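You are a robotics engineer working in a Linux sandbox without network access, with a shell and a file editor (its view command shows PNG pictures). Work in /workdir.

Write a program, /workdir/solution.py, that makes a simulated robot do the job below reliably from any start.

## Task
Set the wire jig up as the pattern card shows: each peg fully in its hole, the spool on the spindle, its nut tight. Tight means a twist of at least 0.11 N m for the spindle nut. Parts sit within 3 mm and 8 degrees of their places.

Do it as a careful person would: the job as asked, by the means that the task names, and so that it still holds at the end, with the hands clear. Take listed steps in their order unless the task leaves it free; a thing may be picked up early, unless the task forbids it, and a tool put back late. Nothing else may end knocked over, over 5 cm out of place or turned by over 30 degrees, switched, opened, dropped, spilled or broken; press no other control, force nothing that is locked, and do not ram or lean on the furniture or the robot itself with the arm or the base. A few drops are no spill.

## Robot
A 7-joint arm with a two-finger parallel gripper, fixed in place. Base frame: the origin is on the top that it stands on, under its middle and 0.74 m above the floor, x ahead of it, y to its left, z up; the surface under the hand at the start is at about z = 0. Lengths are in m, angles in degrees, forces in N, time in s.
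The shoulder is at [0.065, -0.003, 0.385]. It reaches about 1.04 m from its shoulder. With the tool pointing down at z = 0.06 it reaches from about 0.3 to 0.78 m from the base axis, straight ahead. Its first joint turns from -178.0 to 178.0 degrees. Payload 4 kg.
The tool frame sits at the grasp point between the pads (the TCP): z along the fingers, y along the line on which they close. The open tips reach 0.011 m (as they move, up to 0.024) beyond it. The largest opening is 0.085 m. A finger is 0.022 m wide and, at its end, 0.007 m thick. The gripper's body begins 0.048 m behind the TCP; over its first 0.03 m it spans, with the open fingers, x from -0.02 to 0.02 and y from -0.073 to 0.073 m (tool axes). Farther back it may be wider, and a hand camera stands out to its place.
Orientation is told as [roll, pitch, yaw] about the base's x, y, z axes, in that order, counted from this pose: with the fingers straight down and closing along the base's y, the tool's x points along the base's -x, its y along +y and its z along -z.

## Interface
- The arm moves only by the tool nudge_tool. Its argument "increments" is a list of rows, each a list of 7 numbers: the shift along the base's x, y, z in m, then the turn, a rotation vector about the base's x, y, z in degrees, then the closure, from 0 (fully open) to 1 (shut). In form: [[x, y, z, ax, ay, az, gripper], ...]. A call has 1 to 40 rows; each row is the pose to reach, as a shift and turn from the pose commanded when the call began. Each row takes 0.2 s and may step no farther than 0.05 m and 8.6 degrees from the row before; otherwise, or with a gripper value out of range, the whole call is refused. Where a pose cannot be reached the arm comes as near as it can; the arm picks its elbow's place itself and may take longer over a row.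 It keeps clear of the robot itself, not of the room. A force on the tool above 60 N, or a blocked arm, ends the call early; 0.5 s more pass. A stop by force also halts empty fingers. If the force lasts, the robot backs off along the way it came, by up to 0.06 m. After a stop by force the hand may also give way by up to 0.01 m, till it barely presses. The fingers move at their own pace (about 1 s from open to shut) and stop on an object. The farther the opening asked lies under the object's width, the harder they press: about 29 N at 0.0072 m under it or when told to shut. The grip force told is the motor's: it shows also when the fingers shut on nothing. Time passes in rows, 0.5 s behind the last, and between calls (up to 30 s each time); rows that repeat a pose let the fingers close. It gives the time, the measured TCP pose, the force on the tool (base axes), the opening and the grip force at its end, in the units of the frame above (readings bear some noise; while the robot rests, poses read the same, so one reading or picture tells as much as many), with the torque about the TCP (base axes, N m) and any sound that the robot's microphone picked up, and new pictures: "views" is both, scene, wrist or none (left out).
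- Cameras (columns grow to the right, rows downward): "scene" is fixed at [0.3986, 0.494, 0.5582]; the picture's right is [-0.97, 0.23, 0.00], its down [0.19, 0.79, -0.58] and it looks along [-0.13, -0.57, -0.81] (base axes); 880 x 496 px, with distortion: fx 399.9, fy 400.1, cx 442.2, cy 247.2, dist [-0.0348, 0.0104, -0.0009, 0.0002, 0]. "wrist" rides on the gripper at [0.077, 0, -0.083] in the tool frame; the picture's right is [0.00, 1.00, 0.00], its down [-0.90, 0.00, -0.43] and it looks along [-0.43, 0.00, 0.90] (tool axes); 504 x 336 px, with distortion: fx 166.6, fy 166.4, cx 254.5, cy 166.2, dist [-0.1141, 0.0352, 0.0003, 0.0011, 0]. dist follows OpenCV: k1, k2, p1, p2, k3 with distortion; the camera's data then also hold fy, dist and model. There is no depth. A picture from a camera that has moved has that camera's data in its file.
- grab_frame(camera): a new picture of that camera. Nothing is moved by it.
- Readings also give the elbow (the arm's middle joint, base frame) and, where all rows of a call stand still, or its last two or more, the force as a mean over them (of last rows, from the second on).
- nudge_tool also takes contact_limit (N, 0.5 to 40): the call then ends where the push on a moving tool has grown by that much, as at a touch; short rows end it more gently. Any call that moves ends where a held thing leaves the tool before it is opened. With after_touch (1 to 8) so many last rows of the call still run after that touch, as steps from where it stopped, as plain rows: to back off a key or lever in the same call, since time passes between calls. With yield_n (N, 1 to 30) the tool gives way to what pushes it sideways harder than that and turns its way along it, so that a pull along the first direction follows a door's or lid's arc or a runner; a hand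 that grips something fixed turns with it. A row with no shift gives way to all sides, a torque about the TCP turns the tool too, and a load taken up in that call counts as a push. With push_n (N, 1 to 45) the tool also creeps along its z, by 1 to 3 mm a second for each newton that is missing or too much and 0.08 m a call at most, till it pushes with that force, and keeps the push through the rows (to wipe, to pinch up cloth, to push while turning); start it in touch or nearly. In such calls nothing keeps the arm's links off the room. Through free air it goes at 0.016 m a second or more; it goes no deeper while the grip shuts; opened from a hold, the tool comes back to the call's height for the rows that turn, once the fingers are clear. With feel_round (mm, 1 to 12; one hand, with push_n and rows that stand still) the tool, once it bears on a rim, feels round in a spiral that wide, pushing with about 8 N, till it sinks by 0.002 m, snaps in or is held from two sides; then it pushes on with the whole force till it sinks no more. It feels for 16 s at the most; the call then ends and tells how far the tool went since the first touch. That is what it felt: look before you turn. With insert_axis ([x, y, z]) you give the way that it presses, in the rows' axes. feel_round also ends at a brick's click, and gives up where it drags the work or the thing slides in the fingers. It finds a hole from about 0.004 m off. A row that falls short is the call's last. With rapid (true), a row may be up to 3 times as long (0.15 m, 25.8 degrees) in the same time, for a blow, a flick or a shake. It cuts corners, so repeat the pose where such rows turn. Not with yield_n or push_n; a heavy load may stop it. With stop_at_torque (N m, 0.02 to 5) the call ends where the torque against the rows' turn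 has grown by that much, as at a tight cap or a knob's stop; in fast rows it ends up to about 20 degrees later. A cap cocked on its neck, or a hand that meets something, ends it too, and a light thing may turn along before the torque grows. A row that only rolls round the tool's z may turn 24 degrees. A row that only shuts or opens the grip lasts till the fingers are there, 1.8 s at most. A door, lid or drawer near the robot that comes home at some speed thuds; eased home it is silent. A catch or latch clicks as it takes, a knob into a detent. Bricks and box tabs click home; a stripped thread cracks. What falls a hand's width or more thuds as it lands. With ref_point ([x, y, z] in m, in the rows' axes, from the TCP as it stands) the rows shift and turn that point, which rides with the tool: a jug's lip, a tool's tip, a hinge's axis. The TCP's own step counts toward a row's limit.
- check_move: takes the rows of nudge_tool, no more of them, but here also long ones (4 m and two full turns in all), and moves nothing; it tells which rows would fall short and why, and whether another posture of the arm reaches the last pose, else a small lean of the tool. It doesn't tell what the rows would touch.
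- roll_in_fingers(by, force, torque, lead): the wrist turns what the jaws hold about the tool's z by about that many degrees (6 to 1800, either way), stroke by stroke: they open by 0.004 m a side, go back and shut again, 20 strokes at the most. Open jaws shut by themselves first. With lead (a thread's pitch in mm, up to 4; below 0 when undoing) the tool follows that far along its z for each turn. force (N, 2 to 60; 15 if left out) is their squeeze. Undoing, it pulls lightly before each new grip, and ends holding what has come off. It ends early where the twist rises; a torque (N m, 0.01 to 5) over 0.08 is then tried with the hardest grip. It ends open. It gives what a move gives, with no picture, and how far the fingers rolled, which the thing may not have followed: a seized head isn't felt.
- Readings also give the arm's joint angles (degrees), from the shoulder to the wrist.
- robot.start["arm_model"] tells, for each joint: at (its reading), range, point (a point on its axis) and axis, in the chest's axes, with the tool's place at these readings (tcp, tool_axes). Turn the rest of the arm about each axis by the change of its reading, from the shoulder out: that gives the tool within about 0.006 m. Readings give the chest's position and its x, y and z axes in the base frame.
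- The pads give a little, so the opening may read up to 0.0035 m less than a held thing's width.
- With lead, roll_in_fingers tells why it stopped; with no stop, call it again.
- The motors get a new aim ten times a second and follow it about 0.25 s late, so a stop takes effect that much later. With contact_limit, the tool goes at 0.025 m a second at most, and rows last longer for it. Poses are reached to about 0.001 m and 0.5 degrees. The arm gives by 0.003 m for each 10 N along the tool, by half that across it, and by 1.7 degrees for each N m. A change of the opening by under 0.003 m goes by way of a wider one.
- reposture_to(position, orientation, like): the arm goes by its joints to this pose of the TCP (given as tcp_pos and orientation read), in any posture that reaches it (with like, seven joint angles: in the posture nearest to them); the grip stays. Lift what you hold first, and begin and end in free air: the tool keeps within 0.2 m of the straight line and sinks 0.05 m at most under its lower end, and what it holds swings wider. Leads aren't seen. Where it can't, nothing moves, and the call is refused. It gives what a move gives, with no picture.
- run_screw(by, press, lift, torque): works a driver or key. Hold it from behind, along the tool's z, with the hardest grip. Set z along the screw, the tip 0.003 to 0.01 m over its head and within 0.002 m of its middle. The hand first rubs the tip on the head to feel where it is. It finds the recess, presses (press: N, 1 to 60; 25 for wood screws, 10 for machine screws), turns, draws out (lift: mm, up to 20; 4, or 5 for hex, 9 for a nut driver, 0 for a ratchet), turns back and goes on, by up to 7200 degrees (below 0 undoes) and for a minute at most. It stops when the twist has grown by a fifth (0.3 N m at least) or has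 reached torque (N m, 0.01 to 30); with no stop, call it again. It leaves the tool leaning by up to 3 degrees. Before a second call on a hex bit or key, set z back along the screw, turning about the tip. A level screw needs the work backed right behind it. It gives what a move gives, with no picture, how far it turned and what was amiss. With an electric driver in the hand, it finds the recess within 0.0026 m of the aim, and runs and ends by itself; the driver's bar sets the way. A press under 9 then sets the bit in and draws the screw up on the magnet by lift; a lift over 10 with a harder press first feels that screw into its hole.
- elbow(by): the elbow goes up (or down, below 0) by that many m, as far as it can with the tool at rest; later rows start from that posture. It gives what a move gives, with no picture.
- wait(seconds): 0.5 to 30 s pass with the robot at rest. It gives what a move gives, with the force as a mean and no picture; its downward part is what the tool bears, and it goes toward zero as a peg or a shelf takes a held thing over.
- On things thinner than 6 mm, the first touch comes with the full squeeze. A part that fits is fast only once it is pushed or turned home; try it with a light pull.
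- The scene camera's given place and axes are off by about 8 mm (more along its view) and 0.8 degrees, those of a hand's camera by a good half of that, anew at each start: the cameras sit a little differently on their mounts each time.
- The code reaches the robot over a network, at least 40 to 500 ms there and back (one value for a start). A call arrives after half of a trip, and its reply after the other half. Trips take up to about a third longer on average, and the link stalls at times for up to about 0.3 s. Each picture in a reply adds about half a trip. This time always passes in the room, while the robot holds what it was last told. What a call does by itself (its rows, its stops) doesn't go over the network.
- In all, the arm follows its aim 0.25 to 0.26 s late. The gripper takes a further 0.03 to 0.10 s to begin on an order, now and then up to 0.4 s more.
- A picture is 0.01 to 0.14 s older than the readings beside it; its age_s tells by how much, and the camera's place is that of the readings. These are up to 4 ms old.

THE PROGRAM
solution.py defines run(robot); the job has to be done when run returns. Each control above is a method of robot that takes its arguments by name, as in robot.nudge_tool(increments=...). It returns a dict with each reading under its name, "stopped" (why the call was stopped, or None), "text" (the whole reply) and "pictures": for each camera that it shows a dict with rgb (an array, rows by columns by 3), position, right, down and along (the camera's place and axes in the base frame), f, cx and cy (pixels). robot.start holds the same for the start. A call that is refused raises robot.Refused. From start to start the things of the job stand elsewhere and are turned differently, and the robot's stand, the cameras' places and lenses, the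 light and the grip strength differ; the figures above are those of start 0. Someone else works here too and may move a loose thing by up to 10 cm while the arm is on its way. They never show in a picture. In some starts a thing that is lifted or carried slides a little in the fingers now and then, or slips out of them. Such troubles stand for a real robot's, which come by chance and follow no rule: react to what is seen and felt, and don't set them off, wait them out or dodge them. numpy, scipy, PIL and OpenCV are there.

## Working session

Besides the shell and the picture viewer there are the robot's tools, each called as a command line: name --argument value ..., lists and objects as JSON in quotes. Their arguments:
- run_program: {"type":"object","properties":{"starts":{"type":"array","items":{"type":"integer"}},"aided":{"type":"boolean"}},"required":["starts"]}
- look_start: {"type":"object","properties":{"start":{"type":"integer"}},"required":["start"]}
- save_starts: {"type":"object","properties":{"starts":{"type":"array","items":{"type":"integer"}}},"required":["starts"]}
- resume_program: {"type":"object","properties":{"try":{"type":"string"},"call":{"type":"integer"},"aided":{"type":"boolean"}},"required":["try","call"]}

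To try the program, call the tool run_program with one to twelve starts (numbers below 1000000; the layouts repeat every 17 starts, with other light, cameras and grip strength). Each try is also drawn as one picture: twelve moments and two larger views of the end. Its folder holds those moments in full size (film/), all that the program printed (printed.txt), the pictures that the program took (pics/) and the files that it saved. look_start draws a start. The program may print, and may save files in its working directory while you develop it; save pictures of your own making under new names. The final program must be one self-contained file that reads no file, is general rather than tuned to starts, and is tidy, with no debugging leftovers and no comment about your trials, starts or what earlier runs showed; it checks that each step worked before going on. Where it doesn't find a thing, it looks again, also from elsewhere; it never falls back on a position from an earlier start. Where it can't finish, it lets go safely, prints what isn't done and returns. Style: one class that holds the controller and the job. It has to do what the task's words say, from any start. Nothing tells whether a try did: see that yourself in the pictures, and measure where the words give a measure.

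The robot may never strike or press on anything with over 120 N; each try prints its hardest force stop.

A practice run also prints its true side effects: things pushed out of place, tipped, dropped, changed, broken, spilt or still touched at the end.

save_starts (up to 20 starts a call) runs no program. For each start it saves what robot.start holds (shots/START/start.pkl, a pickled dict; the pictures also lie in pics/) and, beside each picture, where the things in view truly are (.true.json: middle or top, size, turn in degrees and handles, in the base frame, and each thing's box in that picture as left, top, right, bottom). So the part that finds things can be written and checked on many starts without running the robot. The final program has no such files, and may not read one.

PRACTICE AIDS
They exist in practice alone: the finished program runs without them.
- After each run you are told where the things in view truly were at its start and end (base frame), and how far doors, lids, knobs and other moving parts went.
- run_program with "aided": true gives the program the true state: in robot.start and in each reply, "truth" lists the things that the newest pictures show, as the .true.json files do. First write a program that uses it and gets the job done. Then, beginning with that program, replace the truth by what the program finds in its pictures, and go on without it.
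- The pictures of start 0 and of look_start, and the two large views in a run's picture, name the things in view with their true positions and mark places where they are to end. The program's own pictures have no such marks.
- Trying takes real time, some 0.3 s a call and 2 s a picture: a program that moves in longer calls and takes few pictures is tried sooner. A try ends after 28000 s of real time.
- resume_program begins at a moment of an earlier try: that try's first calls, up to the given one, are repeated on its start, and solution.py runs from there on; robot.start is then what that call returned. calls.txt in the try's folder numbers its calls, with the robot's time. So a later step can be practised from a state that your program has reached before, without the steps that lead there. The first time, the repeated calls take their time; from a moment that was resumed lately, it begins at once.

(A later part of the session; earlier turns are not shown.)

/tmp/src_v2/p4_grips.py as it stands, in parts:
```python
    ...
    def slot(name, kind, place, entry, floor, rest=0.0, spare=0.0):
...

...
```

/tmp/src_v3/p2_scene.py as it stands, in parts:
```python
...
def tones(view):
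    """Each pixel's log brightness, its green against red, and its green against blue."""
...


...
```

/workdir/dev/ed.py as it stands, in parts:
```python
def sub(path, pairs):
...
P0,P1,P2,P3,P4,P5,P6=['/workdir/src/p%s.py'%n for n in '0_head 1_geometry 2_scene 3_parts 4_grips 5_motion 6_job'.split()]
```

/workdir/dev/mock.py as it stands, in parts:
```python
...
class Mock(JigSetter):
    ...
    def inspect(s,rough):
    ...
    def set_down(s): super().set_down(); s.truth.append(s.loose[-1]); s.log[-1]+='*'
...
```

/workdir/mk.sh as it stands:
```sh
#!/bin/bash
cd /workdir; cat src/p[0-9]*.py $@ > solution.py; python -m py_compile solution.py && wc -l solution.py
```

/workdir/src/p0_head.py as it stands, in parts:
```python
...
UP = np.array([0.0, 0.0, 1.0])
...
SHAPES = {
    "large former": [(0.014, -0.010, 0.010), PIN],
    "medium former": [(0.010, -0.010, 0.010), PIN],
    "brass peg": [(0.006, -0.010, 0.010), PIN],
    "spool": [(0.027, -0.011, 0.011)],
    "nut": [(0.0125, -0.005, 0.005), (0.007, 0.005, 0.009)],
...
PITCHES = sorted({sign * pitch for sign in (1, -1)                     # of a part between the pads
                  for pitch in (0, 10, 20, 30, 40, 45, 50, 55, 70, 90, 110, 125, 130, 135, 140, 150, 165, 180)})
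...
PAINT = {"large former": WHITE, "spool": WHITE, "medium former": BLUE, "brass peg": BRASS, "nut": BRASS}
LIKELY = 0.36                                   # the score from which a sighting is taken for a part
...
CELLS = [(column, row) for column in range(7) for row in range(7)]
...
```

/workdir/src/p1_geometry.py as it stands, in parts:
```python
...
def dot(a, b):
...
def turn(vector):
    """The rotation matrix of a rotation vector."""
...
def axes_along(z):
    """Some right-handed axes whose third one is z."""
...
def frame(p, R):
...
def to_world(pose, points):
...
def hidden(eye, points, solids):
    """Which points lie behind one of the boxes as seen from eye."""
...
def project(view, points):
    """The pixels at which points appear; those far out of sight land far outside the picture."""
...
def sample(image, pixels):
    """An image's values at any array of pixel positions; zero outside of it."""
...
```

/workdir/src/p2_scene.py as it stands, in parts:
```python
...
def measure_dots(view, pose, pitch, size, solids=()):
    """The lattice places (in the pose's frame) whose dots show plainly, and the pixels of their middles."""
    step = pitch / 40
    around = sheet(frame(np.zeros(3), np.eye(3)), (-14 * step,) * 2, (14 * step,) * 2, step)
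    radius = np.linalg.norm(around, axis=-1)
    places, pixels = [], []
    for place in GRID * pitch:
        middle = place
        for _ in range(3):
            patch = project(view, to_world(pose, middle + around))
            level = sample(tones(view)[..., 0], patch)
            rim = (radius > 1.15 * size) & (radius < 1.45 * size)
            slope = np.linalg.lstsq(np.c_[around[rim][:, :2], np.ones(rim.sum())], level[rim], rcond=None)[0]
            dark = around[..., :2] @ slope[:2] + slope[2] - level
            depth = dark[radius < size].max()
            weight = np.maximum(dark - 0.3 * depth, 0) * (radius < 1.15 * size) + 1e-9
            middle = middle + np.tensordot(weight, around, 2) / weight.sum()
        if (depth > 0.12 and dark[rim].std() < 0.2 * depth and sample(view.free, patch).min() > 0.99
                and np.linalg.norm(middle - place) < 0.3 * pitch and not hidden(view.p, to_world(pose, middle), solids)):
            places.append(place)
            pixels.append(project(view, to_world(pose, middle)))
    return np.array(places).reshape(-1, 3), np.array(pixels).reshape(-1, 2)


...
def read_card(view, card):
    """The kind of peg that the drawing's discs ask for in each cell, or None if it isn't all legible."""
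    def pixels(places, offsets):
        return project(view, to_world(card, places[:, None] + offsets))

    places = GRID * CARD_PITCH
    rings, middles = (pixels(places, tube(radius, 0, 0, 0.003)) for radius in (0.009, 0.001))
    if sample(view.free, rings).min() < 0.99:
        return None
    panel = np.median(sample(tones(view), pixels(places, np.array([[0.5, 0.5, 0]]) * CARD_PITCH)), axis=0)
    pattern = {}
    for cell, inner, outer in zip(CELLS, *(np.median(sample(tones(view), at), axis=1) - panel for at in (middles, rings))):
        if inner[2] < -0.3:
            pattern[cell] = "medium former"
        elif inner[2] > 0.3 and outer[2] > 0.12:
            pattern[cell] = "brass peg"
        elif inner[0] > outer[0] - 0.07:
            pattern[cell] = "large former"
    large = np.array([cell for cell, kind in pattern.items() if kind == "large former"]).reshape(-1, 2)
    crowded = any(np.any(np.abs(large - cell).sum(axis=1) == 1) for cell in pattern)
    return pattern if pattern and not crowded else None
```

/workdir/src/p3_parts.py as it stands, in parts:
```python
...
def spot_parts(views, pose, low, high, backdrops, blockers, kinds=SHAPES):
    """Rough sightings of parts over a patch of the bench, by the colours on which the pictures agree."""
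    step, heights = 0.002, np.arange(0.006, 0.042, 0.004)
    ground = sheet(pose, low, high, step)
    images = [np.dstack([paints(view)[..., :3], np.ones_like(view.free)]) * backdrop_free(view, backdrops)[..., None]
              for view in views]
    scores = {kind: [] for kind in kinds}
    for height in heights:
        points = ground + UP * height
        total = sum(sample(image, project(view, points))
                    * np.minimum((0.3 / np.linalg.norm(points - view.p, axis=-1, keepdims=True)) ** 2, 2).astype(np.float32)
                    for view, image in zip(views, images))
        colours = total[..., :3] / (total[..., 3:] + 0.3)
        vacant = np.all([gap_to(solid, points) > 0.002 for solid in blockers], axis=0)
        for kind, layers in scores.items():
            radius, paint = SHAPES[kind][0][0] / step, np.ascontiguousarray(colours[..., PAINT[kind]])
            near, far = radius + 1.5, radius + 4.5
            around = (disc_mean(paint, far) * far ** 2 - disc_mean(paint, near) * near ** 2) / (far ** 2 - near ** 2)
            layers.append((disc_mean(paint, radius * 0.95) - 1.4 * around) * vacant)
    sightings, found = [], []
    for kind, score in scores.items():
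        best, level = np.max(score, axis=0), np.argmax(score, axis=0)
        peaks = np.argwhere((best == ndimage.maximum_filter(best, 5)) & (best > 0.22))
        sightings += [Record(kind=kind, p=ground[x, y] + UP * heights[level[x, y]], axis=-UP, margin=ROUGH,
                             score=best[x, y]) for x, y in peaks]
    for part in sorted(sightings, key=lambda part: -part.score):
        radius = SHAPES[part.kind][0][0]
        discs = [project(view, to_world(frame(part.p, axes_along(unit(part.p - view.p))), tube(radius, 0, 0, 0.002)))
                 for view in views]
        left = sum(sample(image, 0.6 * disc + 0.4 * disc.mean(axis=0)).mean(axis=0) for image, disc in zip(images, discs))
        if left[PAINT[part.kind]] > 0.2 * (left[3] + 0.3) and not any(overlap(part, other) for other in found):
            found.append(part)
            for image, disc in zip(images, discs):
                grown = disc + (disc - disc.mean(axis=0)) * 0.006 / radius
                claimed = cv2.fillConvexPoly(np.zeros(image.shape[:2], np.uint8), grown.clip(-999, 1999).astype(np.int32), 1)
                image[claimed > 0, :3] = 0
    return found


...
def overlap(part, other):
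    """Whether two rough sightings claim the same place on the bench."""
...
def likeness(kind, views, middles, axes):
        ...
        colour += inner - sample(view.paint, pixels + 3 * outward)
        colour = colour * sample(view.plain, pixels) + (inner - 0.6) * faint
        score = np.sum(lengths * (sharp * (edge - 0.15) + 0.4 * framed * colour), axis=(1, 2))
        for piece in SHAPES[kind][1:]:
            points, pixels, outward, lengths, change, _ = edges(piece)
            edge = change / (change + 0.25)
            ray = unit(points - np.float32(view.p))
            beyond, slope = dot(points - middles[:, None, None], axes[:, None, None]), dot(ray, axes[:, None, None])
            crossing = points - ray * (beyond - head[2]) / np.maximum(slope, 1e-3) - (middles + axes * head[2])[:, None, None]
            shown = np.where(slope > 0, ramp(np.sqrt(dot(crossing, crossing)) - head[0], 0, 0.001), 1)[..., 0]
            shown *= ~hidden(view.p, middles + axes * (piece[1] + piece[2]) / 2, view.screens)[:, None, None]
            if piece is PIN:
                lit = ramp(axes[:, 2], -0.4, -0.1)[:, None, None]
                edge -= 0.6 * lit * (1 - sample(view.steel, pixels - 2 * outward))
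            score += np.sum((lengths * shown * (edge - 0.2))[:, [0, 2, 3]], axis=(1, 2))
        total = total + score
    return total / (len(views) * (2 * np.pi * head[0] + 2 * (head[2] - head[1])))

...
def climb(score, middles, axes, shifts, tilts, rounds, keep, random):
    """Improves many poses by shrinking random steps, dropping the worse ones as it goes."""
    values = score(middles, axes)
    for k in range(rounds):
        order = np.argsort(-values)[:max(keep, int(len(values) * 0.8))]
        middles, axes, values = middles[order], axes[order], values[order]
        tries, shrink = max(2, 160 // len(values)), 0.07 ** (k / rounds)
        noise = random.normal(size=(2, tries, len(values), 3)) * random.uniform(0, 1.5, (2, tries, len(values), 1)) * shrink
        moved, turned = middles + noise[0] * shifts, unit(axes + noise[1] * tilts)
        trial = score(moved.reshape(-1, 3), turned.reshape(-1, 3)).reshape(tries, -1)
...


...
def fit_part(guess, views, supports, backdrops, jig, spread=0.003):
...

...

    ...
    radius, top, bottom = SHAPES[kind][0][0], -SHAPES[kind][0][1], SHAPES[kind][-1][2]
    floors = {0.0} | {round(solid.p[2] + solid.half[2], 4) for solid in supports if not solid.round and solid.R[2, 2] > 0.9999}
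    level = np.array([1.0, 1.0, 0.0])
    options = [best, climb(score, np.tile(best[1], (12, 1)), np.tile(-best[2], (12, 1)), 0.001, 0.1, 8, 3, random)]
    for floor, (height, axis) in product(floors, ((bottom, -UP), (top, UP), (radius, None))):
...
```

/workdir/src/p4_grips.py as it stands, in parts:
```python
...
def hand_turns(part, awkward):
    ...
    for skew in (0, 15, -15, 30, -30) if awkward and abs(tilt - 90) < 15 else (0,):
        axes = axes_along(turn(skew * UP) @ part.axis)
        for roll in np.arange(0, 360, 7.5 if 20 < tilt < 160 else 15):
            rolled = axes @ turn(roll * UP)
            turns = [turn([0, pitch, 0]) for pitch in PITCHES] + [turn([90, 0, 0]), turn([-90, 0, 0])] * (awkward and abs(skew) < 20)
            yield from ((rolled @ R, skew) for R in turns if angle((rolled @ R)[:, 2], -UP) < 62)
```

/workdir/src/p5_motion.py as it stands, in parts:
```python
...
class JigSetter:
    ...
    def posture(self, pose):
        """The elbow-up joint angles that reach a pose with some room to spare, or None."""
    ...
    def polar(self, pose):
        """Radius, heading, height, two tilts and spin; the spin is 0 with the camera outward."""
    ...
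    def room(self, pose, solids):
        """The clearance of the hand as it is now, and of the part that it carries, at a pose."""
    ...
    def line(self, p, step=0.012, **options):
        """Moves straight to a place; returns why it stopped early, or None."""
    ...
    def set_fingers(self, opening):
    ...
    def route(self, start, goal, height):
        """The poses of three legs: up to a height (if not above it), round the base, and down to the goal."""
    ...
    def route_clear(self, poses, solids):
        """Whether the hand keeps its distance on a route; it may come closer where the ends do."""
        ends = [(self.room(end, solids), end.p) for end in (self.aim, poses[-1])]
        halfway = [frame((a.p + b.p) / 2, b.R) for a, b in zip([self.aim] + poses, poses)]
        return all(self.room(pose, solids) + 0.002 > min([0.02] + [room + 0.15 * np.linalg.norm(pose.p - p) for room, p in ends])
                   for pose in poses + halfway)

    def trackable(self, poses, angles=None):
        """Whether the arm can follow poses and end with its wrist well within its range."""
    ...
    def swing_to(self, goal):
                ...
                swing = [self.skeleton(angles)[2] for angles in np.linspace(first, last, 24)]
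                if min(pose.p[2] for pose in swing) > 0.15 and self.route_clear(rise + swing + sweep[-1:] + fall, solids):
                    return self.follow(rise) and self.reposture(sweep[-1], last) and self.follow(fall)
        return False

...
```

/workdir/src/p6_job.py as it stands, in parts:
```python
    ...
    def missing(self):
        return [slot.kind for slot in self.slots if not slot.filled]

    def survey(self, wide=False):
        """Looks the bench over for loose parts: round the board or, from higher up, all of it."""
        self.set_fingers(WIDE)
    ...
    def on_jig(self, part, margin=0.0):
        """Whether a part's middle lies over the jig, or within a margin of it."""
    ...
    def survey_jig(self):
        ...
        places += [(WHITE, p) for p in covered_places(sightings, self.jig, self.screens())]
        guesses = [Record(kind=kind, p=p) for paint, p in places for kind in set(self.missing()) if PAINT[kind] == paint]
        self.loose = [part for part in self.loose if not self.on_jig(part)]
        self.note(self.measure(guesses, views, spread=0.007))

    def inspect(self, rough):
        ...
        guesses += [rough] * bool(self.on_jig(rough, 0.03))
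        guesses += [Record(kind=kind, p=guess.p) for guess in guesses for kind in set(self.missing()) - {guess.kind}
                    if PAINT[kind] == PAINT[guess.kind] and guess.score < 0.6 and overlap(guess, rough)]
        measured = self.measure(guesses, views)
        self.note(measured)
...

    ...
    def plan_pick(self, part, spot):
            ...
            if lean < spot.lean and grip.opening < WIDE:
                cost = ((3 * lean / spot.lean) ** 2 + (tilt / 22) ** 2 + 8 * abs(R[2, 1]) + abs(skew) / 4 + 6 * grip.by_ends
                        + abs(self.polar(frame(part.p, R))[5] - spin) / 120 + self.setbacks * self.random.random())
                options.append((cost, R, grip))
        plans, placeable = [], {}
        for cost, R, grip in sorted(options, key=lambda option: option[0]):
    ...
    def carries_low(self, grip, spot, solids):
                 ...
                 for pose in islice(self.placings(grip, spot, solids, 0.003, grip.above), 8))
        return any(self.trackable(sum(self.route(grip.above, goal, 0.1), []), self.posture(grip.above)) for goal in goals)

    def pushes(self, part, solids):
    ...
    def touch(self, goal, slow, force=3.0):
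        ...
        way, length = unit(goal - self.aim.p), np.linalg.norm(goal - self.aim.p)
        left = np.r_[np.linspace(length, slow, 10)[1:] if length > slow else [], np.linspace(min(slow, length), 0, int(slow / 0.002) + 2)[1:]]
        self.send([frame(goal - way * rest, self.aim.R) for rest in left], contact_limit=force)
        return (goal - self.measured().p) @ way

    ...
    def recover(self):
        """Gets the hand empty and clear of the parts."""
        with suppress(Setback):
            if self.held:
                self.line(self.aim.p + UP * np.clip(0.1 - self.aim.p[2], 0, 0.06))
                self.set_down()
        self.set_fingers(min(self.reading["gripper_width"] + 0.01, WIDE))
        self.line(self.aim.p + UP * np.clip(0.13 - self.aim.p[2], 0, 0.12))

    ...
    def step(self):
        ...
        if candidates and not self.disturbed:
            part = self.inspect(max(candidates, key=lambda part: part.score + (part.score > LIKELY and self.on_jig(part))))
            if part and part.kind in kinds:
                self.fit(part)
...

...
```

```bash
cd /workdir && cp -r src /tmp/src_v4 && awk 'length>120 {print FILENAME":"FNR": "length}' src/*.py; python -m pyflakes solution.py 2>&1 | head; python - <<'E'
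import re,ast
s=open('solution.py').read()
t=ast.parse(s)
names=[n.name for n in ast.walk(t) if isinstance(n,(ast.FunctionDef,ast.ClassDef))]
names+=[x.id for n in t.body if isinstance(n,ast.Assign) for tt in n.targets for x in ast.walk(tt) if isinstance(x,ast.Name)]
names+=[a.asname or a.name for n in t.body if isinstance(n,(ast.Import,ast.ImportFrom)) for a in n.names]
for n in names:
    if len(re.findall(r'\b'+n+r'\b',s))<2: print('unused',n)
for a in set(re.findall(r'self\.(\w+)',s)):
    if len(re.findall(r'\b'+a+r'\b',s))<2: print('attr',a)
E
cat dev/ed.py; cat dev/mock.py | head -60
```

```text
src/p2_scene.py:109: 121
src/p2_scene.py:212: 123
src/p3_parts.py:50: 124
src/p3_parts.py:69: 122
src/p3_parts.py:74: 125
src/p3_parts.py:158: 126
src/p3_parts.py:183: 124
src/p3_parts.py:228: 127
src/p4_grips.py:95: 133
src/p5_motion.py:191: 129
src/p5_motion.py:216: 122
src/p6_job.py:143: 121
src/p6_job.py:234: 124
src/p6_job.py:262: 122
src/p6_job.py:310: 142
src/p6_job.py:559: 123
python3.13: No module named pyflakes
unused __init__
def sub(path, pairs):
    s=open(path).read()
    for a,b in pairs:
        assert s.count(a)==1,(path,a,s.count(a))
        s=s.replace(a,b)
    open(path,'w').write(s)
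def cut(path,a,b,new):
    s=open(path).read(); i=s.index(a); j=s.index(b,i) if b else len(s); open(path,'w').write(s[:i]+new+s[j:])
P0,P1,P2,P3,P4,P5,P6=['/workdir/src/p%s.py'%n for n in '0_head 1_geometry 2_scene 3_parts 4_grips 5_motion 6_job'.split()]
"""kinematic Monte-Carlo of the planner: python dev/mock.py seed0 seed1"""
import os; os.environ['OMP_NUM_THREADS']=os.environ['OPENBLAS_NUM_THREADS']='1'
exec(open('/workdir/dev/lib.py').read())
cv2.setNumThreads(1)
A=pickle.load(open('/workdir/dev/parts.pkl','rb'))
PAT={(1,2):PEGS[0],(5,2):PEGS[0],(1,5):PEGS[1],(5,5):PEGS[1],(2,0):PEGS[2],(4,0):PEGS[2],(3,2):PEGS[2],(3,4):PEGS[2],(3,6):PEGS[2]}
POOL={k:[Record(kind=k,p=to_local(CAL[s]['board'],p.p),axis=p.axis@CAL[s]['board'].R) for s in CAL for p in A[s]['parts'] if p.kind==k] for k in SHAPES}
def layout(seed):
    r=np.random.default_rng(seed); s=r.choice(list(CAL)); c=CAL[s]; b=c['board']
    card=c['card']
    for _ in range(1000):
        y=r.uniform(-.16,.03); tilt=4.5*(y<-.1); R=b.R@turn([tilt,0,0])@turn(r.uniform(0,360)*UP)
        mid=to_world(b,[r.uniform(0,.1),y,.034-.003*(tilt>0)]); jig=frame(mid-R[:,0]*.0335,R)
        if min(gap_to(so,to_world(jig,mesh([-.083,.15],[-.083,.083],[-.01]))).min() for so in stand_solids())>.02: break
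    parts=[]; fixed=jig_solids(jig)+stand_solids()+[card_solid(card)]
    for k in list(PAT.values())+['spool','nut']:
        for _ in range(1000):
            q=POOL[k][r.integers(len(POOL[k]))]; p=Record(kind=k,p=to_world(b,q.p),axis=b.R@q.axis,margin=.0015,score=r.uniform(.6,1))
            u=r.random()
            if u<.3:
                loc=np.r_[r.uniform(-.36,.33),r.uniform(-.2,.17),0]; on=abs(loc[0])<.29 and abs(loc[1])<.095
                way=r.choice(3,p=[.6,.2,.2] if k in PEGS else [.1,.8,.1]); a=r.uniform(0,6.3)
                p.axis=[np.array([np.cos(a),np.sin(a),0]),-UP,UP][way]; h=[SHAPES[k][0][0],SHAPES[k][-1][2],-SHAPES[k][0][1]][way]
                p.p=to_world(b,loc)+UP*(h+.012*on)
                if clearance(part_points(p)+UP*.0005,board_solids(b))<0: continue
            if np.hypot(*p.p[:2])<.94 and clearance(part_points(p)+UP*.001,fixed+[so for o in parts for so in part_solids(o)],far=.001)>=0.0005: parts.append(p); break
    return s,b,card,jig,parts
class Refused(Exception): pass
class Mock(JigSetter):
    def __init__(s,seed):
        n,b,card,jig,parts=layout(seed); start=dict(A[n]['start'])
        super().__init__(Record(start=start,Refused=Refused,nudge_tool=s.nudge,reposture_to=s.rep,elbow=s.elb))
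        s.n,s.board,s.card,s.jig,s.loose,s.slots,s.clutter=n,b,card,jig,parts,make_slots(PAT),.03
        s.log=[]; s.want=None; s.truth=list(parts); s.reps=0
        h=s.from_polar([.45,20,HIGH,0,0,0]); s.put(h,s.posture(h)); s.aim=h
    def put(s,pose,q,w=None):
        s.reading=dict(s.reading,tcp_pos=pose.p,orientation=Rotation.from_matrix(pose.R@TOOL_DOWN).as_euler('xyz',degrees=True),stopped=None); s.reading['joint angles']=list(q)
        if w is not None: s.reading['gripper_width']=w
        return s.reading
    def ik(s,poses,q):
        q=np.array(q,float)
        for pose in poses:
            for _ in range(3):
                j,a,t=s.skeleton(q); Jm=np.hstack([np.cross(a,t.p-j),a]).T; e=np.r_[pose.p-t.p,np.radians(turn_between(t.R,pose.R))]
                q+=np.degrees(Jm.T@np.linalg.solve(Jm@Jm.T+1e-4*np.eye(6),e))
        if np.any(q<s.arm.limits[0]) or np.any(q>s.arm.limits[1]): s.log.append('LIMIT%s'%np.round(q))
        return q
    def nudge(s,increments,**k):
        poses=[frame(s.aim.p+r[:3],turn(r[3:6])@s.aim.R) for r in increments]; w=(1-increments[-1][6])*WIDE
        return s.put(poses[-1],s.ik(poses,s.reading['joint angles']),max(w,s.want.width) if s.want and w==0 else w)
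    def rep(s,position,orientation,like):
        s.reps+=1; pose=frame(position,Rotation.from_euler('xyz',orientation,degrees=True).as_matrix()@TOOL_DOWN); return s.put(pose,s.ik([pose],like))
    def elb(s,by):
        q=np.array(s.reading['joint angles']); pose=s.measured()
        for _ in range(20):
            j,a,t=s.skeleton(q); n=np.linalg.svd(np.hstack([np.cross(a,t.p-j),a]).T)[2][-1]
            if abs(q[2])<10: break
            q2=s.ik([pose],q-4*n*np.sign(n[2]*q[2]))
            if not s.arm_clear(q2): break
            q=q2
```

```bash
cd /workdir && python - <<'E'
exec(open('dev/ed.py').read())
sub(P2,[("""        if (depth > 0.12 and dark[rim].std() < 0.2 * depth and sample(view.free, patch).min() > 0.99
                and np.linalg.norm(middle - place) < 0.3 * pitch and not hidden(view.p, to_world(pose, middle), solids)):
""","""        shown = sample(view.free, patch).min() > 0.99 and not hidden(view.p, to_world(pose, middle), solids)
        if shown and depth > 0.12 and dark[rim].std() < 0.2 * depth and np.linalg.norm(middle - place) < 0.3 * pitch:
"""),
("""    pattern = {}
    for cell, inner, outer in zip(CELLS, *(np.median(sample(tones(view), at), axis=1) - panel for at in (middles, rings))):
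""","""    inners, outers = (np.median(sample(tones(view), at), axis=1) - panel for at in (middles, rings))
    pattern = {}
    for cell, inner, outer in zip(CELLS, inners, outers):
""")])
sub(P3,[("""        total = sum(sample(image, project(view, points))
                    * np.minimum((0.3 / np.linalg.norm(points - view.p, axis=-1, keepdims=True)) ** 2, 2).astype(np.float32)
                    for view, image in zip(views, images))
""","""        weights = [np.minimum(0.09 / dot(points - view.p, points - view.p), 2).astype(np.float32) for view in views]
        total = sum(sample(image, project(view, points)) * weight
                    for view, image, weight in zip(views, images, weights))
"""),
("""        left = sum(sample(image, 0.6 * disc + 0.4 * disc.mean(axis=0)).mean(axis=0) for image, disc in zip(images, discs))
""","""        left = sum(sample(image, 0.6 * disc + 0.4 * disc.mean(axis=0)).mean(axis=0)
                   for image, disc in zip(images, discs))
"""),
("""                grown = disc + (disc - disc.mean(axis=0)) * 0.006 / radius
                claimed = cv2.fillConvexPoly(np.zeros(image.shape[:2], np.uint8), grown.clip(-999, 1999).astype(np.int32), 1)
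""","""                grown = np.clip(disc + (disc - disc.mean(axis=0)) * 0.006 / radius, -999, 1999).astype(np.int32)
                claimed = cv2.fillConvexPoly(np.zeros(image.shape[:2], np.uint8), grown, 1)
"""),
("""            crossing = points - ray * (beyond - head[2]) / np.maximum(slope, 1e-3) - (middles + axes * head[2])[:, None, None]
""","""            underside = (middles + axes * head[2])[:, None, None]
            crossing = points - ray * (beyond - head[2]) / np.maximum(slope, 1e-3) - underside
"""),
("""        noise = random.normal(size=(2, tries, len(values), 3)) * random.uniform(0, 1.5, (2, tries, len(values), 1)) * shrink
""","""        shape = 2, tries, len(values)
        noise = random.normal(size=(*shape, 3)) * random.uniform(0, 1.5, (*shape, 1)) * shrink
"""),
("""    floors = {0.0} | {round(solid.p[2] + solid.half[2], 4) for solid in supports if not solid.round and solid.R[2, 2] > 0.9999}
""","""    floors = {0.0} | {round(solid.p[2] + solid.half[2], 4)
                      for solid in supports if not solid.round and solid.R[2, 2] > 0.9999}
""")])
sub(P4,[("""        axes = axes_along(turn(skew * UP) @ part.axis)
        for roll in np.arange(0, 360, 7.5 if 20 < tilt < 160 else 15):
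            rolled = axes @ turn(roll * UP)
            turns = [turn([0, pitch, 0]) for pitch in PITCHES] + [turn([90, 0, 0]), turn([-90, 0, 0])] * (awkward and abs(skew) < 20)
""","""        axes, turns = axes_along(turn(skew * UP) @ part.axis), [turn([0, pitch, 0]) for pitch in PITCHES]
        if awkward and abs(skew) < 20:
            turns += [turn([90, 0, 0]), turn([-90, 0, 0])]
        for roll in np.arange(0, 360, 7.5 if 20 < tilt < 160 else 15):
            rolled = axes @ turn(roll * UP)
""")])
sub(P5,[("""        ends = [(self.room(end, solids), end.p) for end in (self.aim, poses[-1])]
        halfway = [frame((a.p + b.p) / 2, b.R) for a, b in zip([self.aim] + poses, poses)]
        return all(self.room(pose, solids) + 0.002 > min([0.02] + [room + 0.15 * np.linalg.norm(pose.p - p) for room, p in ends])
                   for pose in poses + halfway)
""","""        def needed(pose):
            return min([0.02] + [room + 0.15 * np.linalg.norm(pose.p - p) for room, p in ends]) - 0.002

        ends = [(self.room(end, solids), end.p) for end in (self.aim, poses[-1])]
        halfway = [frame((a.p + b.p) / 2, b.R) for a, b in zip([self.aim] + poses, poses)]
        return all(self.room(pose, solids) > needed(pose) for pose in poses + halfway)
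"""),
("""                if min(pose.p[2] for pose in swing) > 0.15 and self.route_clear(rise + swing + sweep[-1:] + fall, solids):
""","""                lowest = min(pose.p[2] for pose in swing)
                if lowest > 0.15 and self.route_clear(rise + swing + sweep[-1:] + fall, solids):
""")])
sub(P6,[("""        guesses = [Record(kind=kind, p=p) for paint, p in places for kind in set(self.missing()) if PAINT[kind] == paint]
""","""        guesses = [Record(kind=kind, p=p) for paint, p in places for kind in self.wanted(paint)]
"""),
("""        guesses += [Record(kind=kind, p=guess.p) for guess in guesses for kind in set(self.missing()) - {guess.kind}
                    if PAINT[kind] == PAINT[guess.kind] and guess.score < 0.6 and overlap(guess, rough)]
""","""        guesses += [Record(kind=kind, p=guess.p) for guess in guesses for kind in self.wanted(PAINT[guess.kind])
                    if kind != guess.kind and guess.score < 0.6 and overlap(guess, rough)]
"""),
("""        return [slot.kind for slot in self.slots if not slot.filled]
""","""        return [slot.kind for slot in self.slots if not slot.filled]

    def wanted(self, paint):
        """The kinds of part of one colour that are still missing."""
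        return [kind for kind in SHAPES if PAINT[kind] == paint and kind in self.missing()]
"""),
("""                cost = ((3 * lean / spot.lean) ** 2 + (tilt / 22) ** 2 + 8 * abs(R[2, 1]) + abs(skew) / 4 + 6 * grip.by_ends
                        + abs(self.polar(frame(part.p, R))[5] - spin) / 120 + self.setbacks * self.random.random())
""","""                cost = ((3 * lean / spot.lean) ** 2 + (tilt / 22) ** 2 + 8 * abs(R[2, 1]) + abs(skew) / 4
                        + 6 * grip.by_ends + abs(self.polar(frame(part.p, R))[5] - spin) / 120
                        + self.setbacks * self.random.random())
"""),
("""        return any(self.trackable(sum(self.route(grip.above, goal, 0.1), []), self.posture(grip.above)) for goal in goals)
""","""        posture = self.posture(grip.above)
        return any(self.trackable(sum(self.route(grip.above, goal, 0.1), []), posture) for goal in goals)
"""),
("""        left = np.r_[np.linspace(length, slow, 10)[1:] if length > slow else [], np.linspace(min(slow, length), 0, int(slow / 0.002) + 2)[1:]]
""","""        left = np.r_[np.linspace(length, slow, 10)[1:] if length > slow else [],
                     np.linspace(min(slow, length), 0, int(slow / 0.002) + 2)[1:]]
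"""),
("""            part = self.inspect(max(candidates, key=lambda part: part.score + (part.score > LIKELY and self.on_jig(part))))
""","""            rough = max(candidates, key=lambda part: part.score + (part.score > LIKELY and self.on_jig(part)))
            part = self.inspect(rough)
"""),
("""        with suppress(Setback):
            if self.held:
                self.line(self.aim.p + UP * np.clip(0.1 - self.aim.p[2], 0, 0.06))
                self.set_down()
        self.set_fingers(""","""        with suppress(Setback, self.robot.Refused):
            if self.held:
                self.line(self.aim.p + UP * np.clip(0.1 - self.aim.p[2], 0, 0.06))
                self.set_down()
        self.held = None
        self.set_fingers(""")])
E
awk 'length>120 {print FILENAME":"FNR": "length}' src/*.py; ./mk.sh; timeout 500 python dev/mock.py 150 153 2>&1 | tail -8 | cut -c1-200
```

```text
src/p2_scene.py:109: 121
src/p2_scene.py:212: 123
src/p3_parts.py:50: 124
src/p3_parts.py:69: 122
src/p3_parts.py:74: 125
src/p3_parts.py:158: 126
src/p3_parts.py:183: 124
src/p3_parts.py:228: 127
src/p4_grips.py:95: 133
src/p5_motion.py:191: 129
src/p5_motion.py:216: 122
src/p6_job.py:143: 121
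src/p6_job.py:234: 124
src/p6_job.py:262: 122
src/p6_job.py:310: 142
src/p6_job.py:559: 123
1811 solution.py
OK  150 L8 47s spindle r 0.38 reps 0 b0>-10 b0>10 m3>-0 l0>0 m0>0 b0>0 b0>0 b0>0 l0>0 s18>-10 n0>0 arc90
BAD 151 L12 182s spindle r 0.68 reps 0 l0>0 b0>0 b4>0 l0>0 b90>90* b90>40 m90>-50 b0>0 m90>90* m90>-55 [no grip was found on the brass peg.] SHOVE0 [no grip was found on the brass peg.] SHOVE0 [no gri
OK  152 L11 42s spindle r 0.43 reps 1 b0>0 b180>135* b90>-55 m0>-30 b0>-10 l34>0 l0>-10 m0>0 b0>0 b0>-20 s0>0 n0>10 arc90  File "<stdin>", line 75
    ""","""        return [slot.kind for slot in self.slots if not slot.filled]
        ^^^^^^^^^^^^^^^^^^^^^^^^^^^^^^^^^^^^^^^^^^^^^^^^^^^^^^^^^^^^^^^^^^^^^^^
SyntaxError: invalid syntax. Perhaps you forgot a comma?
```

```bash
cd /workdir && cat > /tmp/e1.py <<'E'
exec(open('dev/ed.py').read())
sub(P2,[('''        if (depth > 0.12 and dark[rim].std() < 0.2 * depth and sample(view.free, patch).min() > 0.99
                and np.linalg.norm(middle - place) < 0.3 * pitch and not hidden(view.p, to_world(pose, middle), solids)):
''','''        shown = sample(view.free, patch).min() > 0.99 and not hidden(view.p, to_world(pose, middle), solids)
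        if shown and depth > 0.12 and dark[rim].std() < 0.2 * depth and np.linalg.norm(middle - place) < 0.3 * pitch:
'''),
('''    pattern = {}
    for cell, inner, outer in zip(CELLS, *(np.median(sample(tones(view), at), axis=1) - panel for at in (middles, rings))):
''','''    inners, outers = (np.median(sample(tones(view), at), axis=1) - panel for at in (middles, rings))
    pattern = {}
    for cell, inner, outer in zip(CELLS, inners, outers):
''')])
sub(P3,[('''        total = sum(sample(image, project(view, points))
                    * np.minimum((0.3 / np.linalg.norm(points - view.p, axis=-1, keepdims=True)) ** 2, 2).astype(np.float32)
                    for view, image in zip(views, images))
''','''        weights = [np.minimum(0.09 / dot(points - view.p, points - view.p), 2).astype(np.float32) for view in views]
        total = sum(sample(image, project(view, points)) * weight
                    for view, image, weight in zip(views, images, weights))
'''),
('''        left = sum(sample(image, 0.6 * disc + 0.4 * disc.mean(axis=0)).mean(axis=0) for image, disc in zip(images, discs))
''','''        left = sum(sample(image, 0.6 * disc + 0.4 * disc.mean(axis=0)).mean(axis=0)
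                   for image, disc in zip(images, discs))
'''),
('''                grown = disc + (disc - disc.mean(axis=0)) * 0.006 / radius
                claimed = cv2.fillConvexPoly(np.zeros(image.shape[:2], np.uint8), grown.clip(-999, 1999).astype(np.int32), 1)
''','''                grown = np.clip(disc + (disc - disc.mean(axis=0)) * 0.006 / radius, -999, 1999).astype(np.int32)
                claimed = cv2.fillConvexPoly(np.zeros(image.shape[:2], np.uint8), grown, 1)
'''),
('''            crossing = points - ray * (beyond - head[2]) / np.maximum(slope, 1e-3) - (middles + axes * head[2])[:, None, None]
''','''            underside = (middles + axes * head[2])[:, None, None]
            crossing = points - ray * (beyond - head[2]) / np.maximum(slope, 1e-3) - underside
'''),
('''        noise = random.normal(size=(2, tries, len(values), 3)) * random.uniform(0, 1.5, (2, tries, len(values), 1)) * shrink
''','''        shape = 2, tries, len(values)
        noise = random.normal(size=(*shape, 3)) * random.uniform(0, 1.5, (*shape, 1)) * shrink
'''),
('''    floors = {0.0} | {round(solid.p[2] + solid.half[2], 4) for solid in supports if not solid.round and solid.R[2, 2] > 0.9999}
''','''    floors = {0.0} | {round(solid.p[2] + solid.half[2], 4)
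                      for solid in supports if not solid.round and solid.R[2, 2] > 0.9999}
''')])
sub(P4,[('''        axes = axes_along(turn(skew * UP) @ part.axis)
        for roll in np.arange(0, 360, 7.5 if 20 < tilt < 160 else 15):
            rolled = axes @ turn(roll * UP)
            turns = [turn([0, pitch, 0]) for pitch in PITCHES] + [turn([90, 0, 0]), turn([-90, 0, 0])] * (awkward and abs(skew) < 20)
''','''        axes, turns = axes_along(turn(skew * UP) @ part.axis), [turn([0, pitch, 0]) for pitch in PITCHES]
        if awkward and abs(skew) < 20:
            turns += [turn([90, 0, 0]), turn([-90, 0, 0])]
        for roll in np.arange(0, 360, 7.5 if 20 < tilt < 160 else 15):
            rolled = axes @ turn(roll * UP)
''')])
sub(P5,[('''        ends = [(self.room(end, solids), end.p) for end in (self.aim, poses[-1])]
        halfway = [frame((a.p + b.p) / 2, b.R) for a, b in zip([self.aim] + poses, poses)]
        return all(self.room(pose, solids) + 0.002 > min([0.02] + [room + 0.15 * np.linalg.norm(pose.p - p) for room, p in ends])
                   for pose in poses + halfway)
''','''        def needed(pose):
            return min([0.02] + [room + 0.15 * np.linalg.norm(pose.p - p) for room, p in ends]) - 0.002

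        ends = [(self.room(end, solids), end.p) for end in (self.aim, poses[-1])]
        halfway = [frame((a.p + b.p) / 2, b.R) for a, b in zip([self.aim] + poses, poses)]
        return all(self.room(pose, solids) > needed(pose) for pose in poses + halfway)
'''),
('''                if min(pose.p[2] for pose in swing) > 0.15 and self.route_clear(rise + swing + sweep[-1:] + fall, solids):
''','''                lowest = min(pose.p[2] for pose in swing)
                if lowest > 0.15 and self.route_clear(rise + swing + sweep[-1:] + fall, solids):
''')])
sub(P6,[('''        guesses = [Record(kind=kind, p=p) for paint, p in places for kind in set(self.missing()) if PAINT[kind] == paint]
''','''        guesses = [Record(kind=kind, p=p) for paint, p in places for kind in self.wanted(paint)]
'''),
('''        guesses += [Record(kind=kind, p=guess.p) for guess in guesses for kind in set(self.missing()) - {guess.kind}
                    if PAINT[kind] == PAINT[guess.kind] and guess.score < 0.6 and overlap(guess, rough)]
''','''        guesses += [Record(kind=kind, p=guess.p) for guess in guesses for kind in self.wanted(PAINT[guess.kind])
                    if kind != guess.kind and guess.score < 0.6 and overlap(guess, rough)]
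'''),
('''        return [slot.kind for slot in self.slots if not slot.filled]
''','''        return [slot.kind for slot in self.slots if not slot.filled]

    def wanted(self, paint):
        """The kinds of part of one colour that are still missing."""
        return [kind for kind in SHAPES if PAINT[kind] == paint and kind in self.missing()]
'''),
('''                cost = ((3 * lean / spot.lean) ** 2 + (tilt / 22) ** 2 + 8 * abs(R[2, 1]) + abs(skew) / 4 + 6 * grip.by_ends
                        + abs(self.polar(frame(part.p, R))[5] - spin) / 120 + self.setbacks * self.random.random())
''','''                cost = ((3 * lean / spot.lean) ** 2 + (tilt / 22) ** 2 + 8 * abs(R[2, 1]) + abs(skew) / 4
                        + 6 * grip.by_ends + abs(self.polar(frame(part.p, R))[5] - spin) / 120
                        + self.setbacks * self.random.random())
'''),
('''        return any(self.trackable(sum(self.route(grip.above, goal, 0.1), []), self.posture(grip.above)) for goal in goals)
''','''        posture = self.posture(grip.above)
        return any(self.trackable(sum(self.route(grip.above, goal, 0.1), []), posture) for goal in goals)
'''),
('''        left = np.r_[np.linspace(length, slow, 10)[1:] if length > slow else [], np.linspace(min(slow, length), 0, int(slow / 0.002) + 2)[1:]]
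''','''        left = np.r_[np.linspace(length, slow, 10)[1:] if length > slow else [],
                     np.linspace(min(slow, length), 0, int(slow / 0.002) + 2)[1:]]
'''),
('''            part = self.inspect(max(candidates, key=lambda part: part.score + (part.score > LIKELY and self.on_jig(part))))
''','''            rough = max(candidates, key=lambda part: part.score + (part.score > LIKELY and self.on_jig(part)))
            part = self.inspect(rough)
'''),
('''        with suppress(Setback):
            if self.held:
                self.line(self.aim.p + UP * np.clip(0.1 - self.aim.p[2], 0, 0.06))
                self.set_down()
        self.set_fingers(''','''        with suppress(Setback, self.robot.Refused):
            if self.held:
                self.line(self.aim.p + UP * np.clip(0.1 - self.aim.p[2], 0, 0.06))
                self.set_down()
        self.held = None
        self.set_fingers(''')])
E
python /tmp/e1.py; awk 'length>120 {print FILENAME":"FNR": "length}' src/*.py; ./mk.sh; sed -n 60,120p dev/mock.py
```

```text
1829 solution.py
            q=q2
        return s.put(pose,q)
    def snap(s): return Record(p=to_world(s.aim,CAMERA))
    def locate_jig(s,g=None):
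        if not g and not list(s.looks(s.jig.p+UP*.001,1,(.16,.18,.2),[(8,0)],(0,30))): s.log.append('NOJIGVIEW')
    def survey(s,wide=False): s.loose=list(s.truth); s.log.append('survey')
    def survey_jig(s): pass
    def review(s): pass
    def inspect(s,rough):
        s.set_fingers(WIDE); spots = [(22, 0), (18, 30), (18, -30), (-8, 28), (-8, -28), (0, 0)]
        n=len(list(s.looks(rough.p, 3, (0.125, 0.145, 0.17, 0.2), spots, (15, 48))))
        if n<3: s.log.append('views%d'%n)
        if n<2: s.loose=[p for p in s.loose if p is not rough]; return None
        rough.margin=.0015; return rough
    def touch(s,goal,slow,force=3.):
        short={.008:0,.012:0,.002:0,.014:.006,.025:.01,.02:.05}.get(slow,.004); super().touch(goal-unit(goal-s.aim.p)*short,slow); return short
    def pick(s,part,grip):
        s.want=grip; s.log.append('%s%.0f>%.0f'%(part.kind[0],angle(part.axis,-UP),pitch_of(grip.axis)))
        try: super().pick(part,grip); s.truth=[p for p in s.truth if p is not part]
        except Setback: s.want=None; raise
    def shove(s,part):
        p=part.p; super().shove(part); s.log.append('SHOVE%.0f'%(1e3*np.linalg.norm(part.p-p)))
        low=part_points(part); sup=s.supports()
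        while clearance(part_points(part),sup)>.0012: part.p=part.p-UP*.001
    def swing_to(s,g):
        n=s.reps; r=super().swing_to(g)
        if s.held and s.reps>n: s.log.append('SWING')
        return r
    def let_go(s,*a): s.want=None; super().let_go(*a)
    def set_down(s): super().set_down(); s.truth.append(s.loose[-1]); s.log[-1]+='*'
    def screw_down(s,slot,h):
        s.log.append('arc%d'%np.ptp(s.free_arc(s.aim,frame(to_world(s.aim,slot.grip.p),s.jig.R),slot.grip,s.obstacles(but=slot))))
        s.held=s.want=None; s.line(s.aim.p+s.jig.R[:,2]*.04); return True
seen_at=lambda *a:1; slide_of=lambda *a:np.zeros(3)
def trial(seed):
    global print
    J=Mock(seed); t=time.time(); pr=print; print=lambda x:J.log.append('['+x.replace('Setback: ','')[:70]+']')
    try: J.run()
    finally: print=pr
    ok=not J.missing(); sp=to_world(J.jig,SPINDLE)
    print('OK ' if ok else 'BAD',seed,'L%d'%(J.n%17),'%.0fs'%(time.time()-t),'spindle r %.2f'%np.hypot(*sp[:2]),'reps',J.reps,' '.join(J.log[:-1] if ok else J.log),flush=True)
    return J
if __name__=='__main__' and len(sys.argv)>2:
    for seed in range(int(sys.argv[1]),int(sys.argv[2])): trial(seed)
def why(J,part):
    print('part',part.kind,part.p,part.axis,'board',to_local(J.board,part.p),'jig',to_local(J.jig,part.p),'r',J.polar(frame(part.p,TOOL_DOWN))[0])
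    print(' gaps',[(np.round(to_local(J.board,so.p),3),np.round(so.half,3),round(gap_to(so,part_points(part)).min(),4)) for so in J.obstacles(but=part) if gap_to(so,part_points(part)).min()<.04])
    solids=J.obstacles(but=part); nearby=[so for so in solids if gap_to(so,part.p)<.06]
    for spot in J.open_spots(part.kind)[:1]+J.rest_spots(part):
        n=[0]*6
        for R,skew in hand_turns(part,spot.tilt==90):
            g=grip_for(part,R,skew)
            if abs(lean_for(g,spot))>=spot.lean or g.opening>=WIDE: continue
            n[0]+=1
            if not J.posture(frame(part.p-R[:,2]*.02,R)): continue
            n[1]+=1; pl=best_place(g,part,R,spot,nearby)
            if not pl: continue
            n[2]+=1; g.p=pl[1]; pose=frame(part.p-R@g.p,R); way=unit(UP-R[:,1]*R[2,1])
            if min(fits(raised(pose,way*l),g.opening,solids) for l in (0,.008,.02,.04))<.0008: continue
            n[3]+=1
            if not J.posture(pose) or not J.posture(raised(pose,way*max(.075-part.p[2],.045)/way[2])): continue
```

```bash
cd /workdir && timeout 300 python dev/mock.py 152 153 2>&1 | tail -3 | cut -c1-200; timeout 200 python dev/t_jig.py 0 "n in (8,10,16,22)" | cut -c1-150; ./mk.sh dev/trace.py
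```

```text
OK  152 L11 44s spindle r 0.43 reps 1 b0>0 b180>135* b90>-55 m0>-30 b0>-10 l34>0 l0>-10 m0>0 b0>0 b0>-20 s0>0 n0>10 arc90
8 ins b0.86 | rej 0.00 10s
16 ins b0.94 | rej 0.00 11s
1907 solution.py
```

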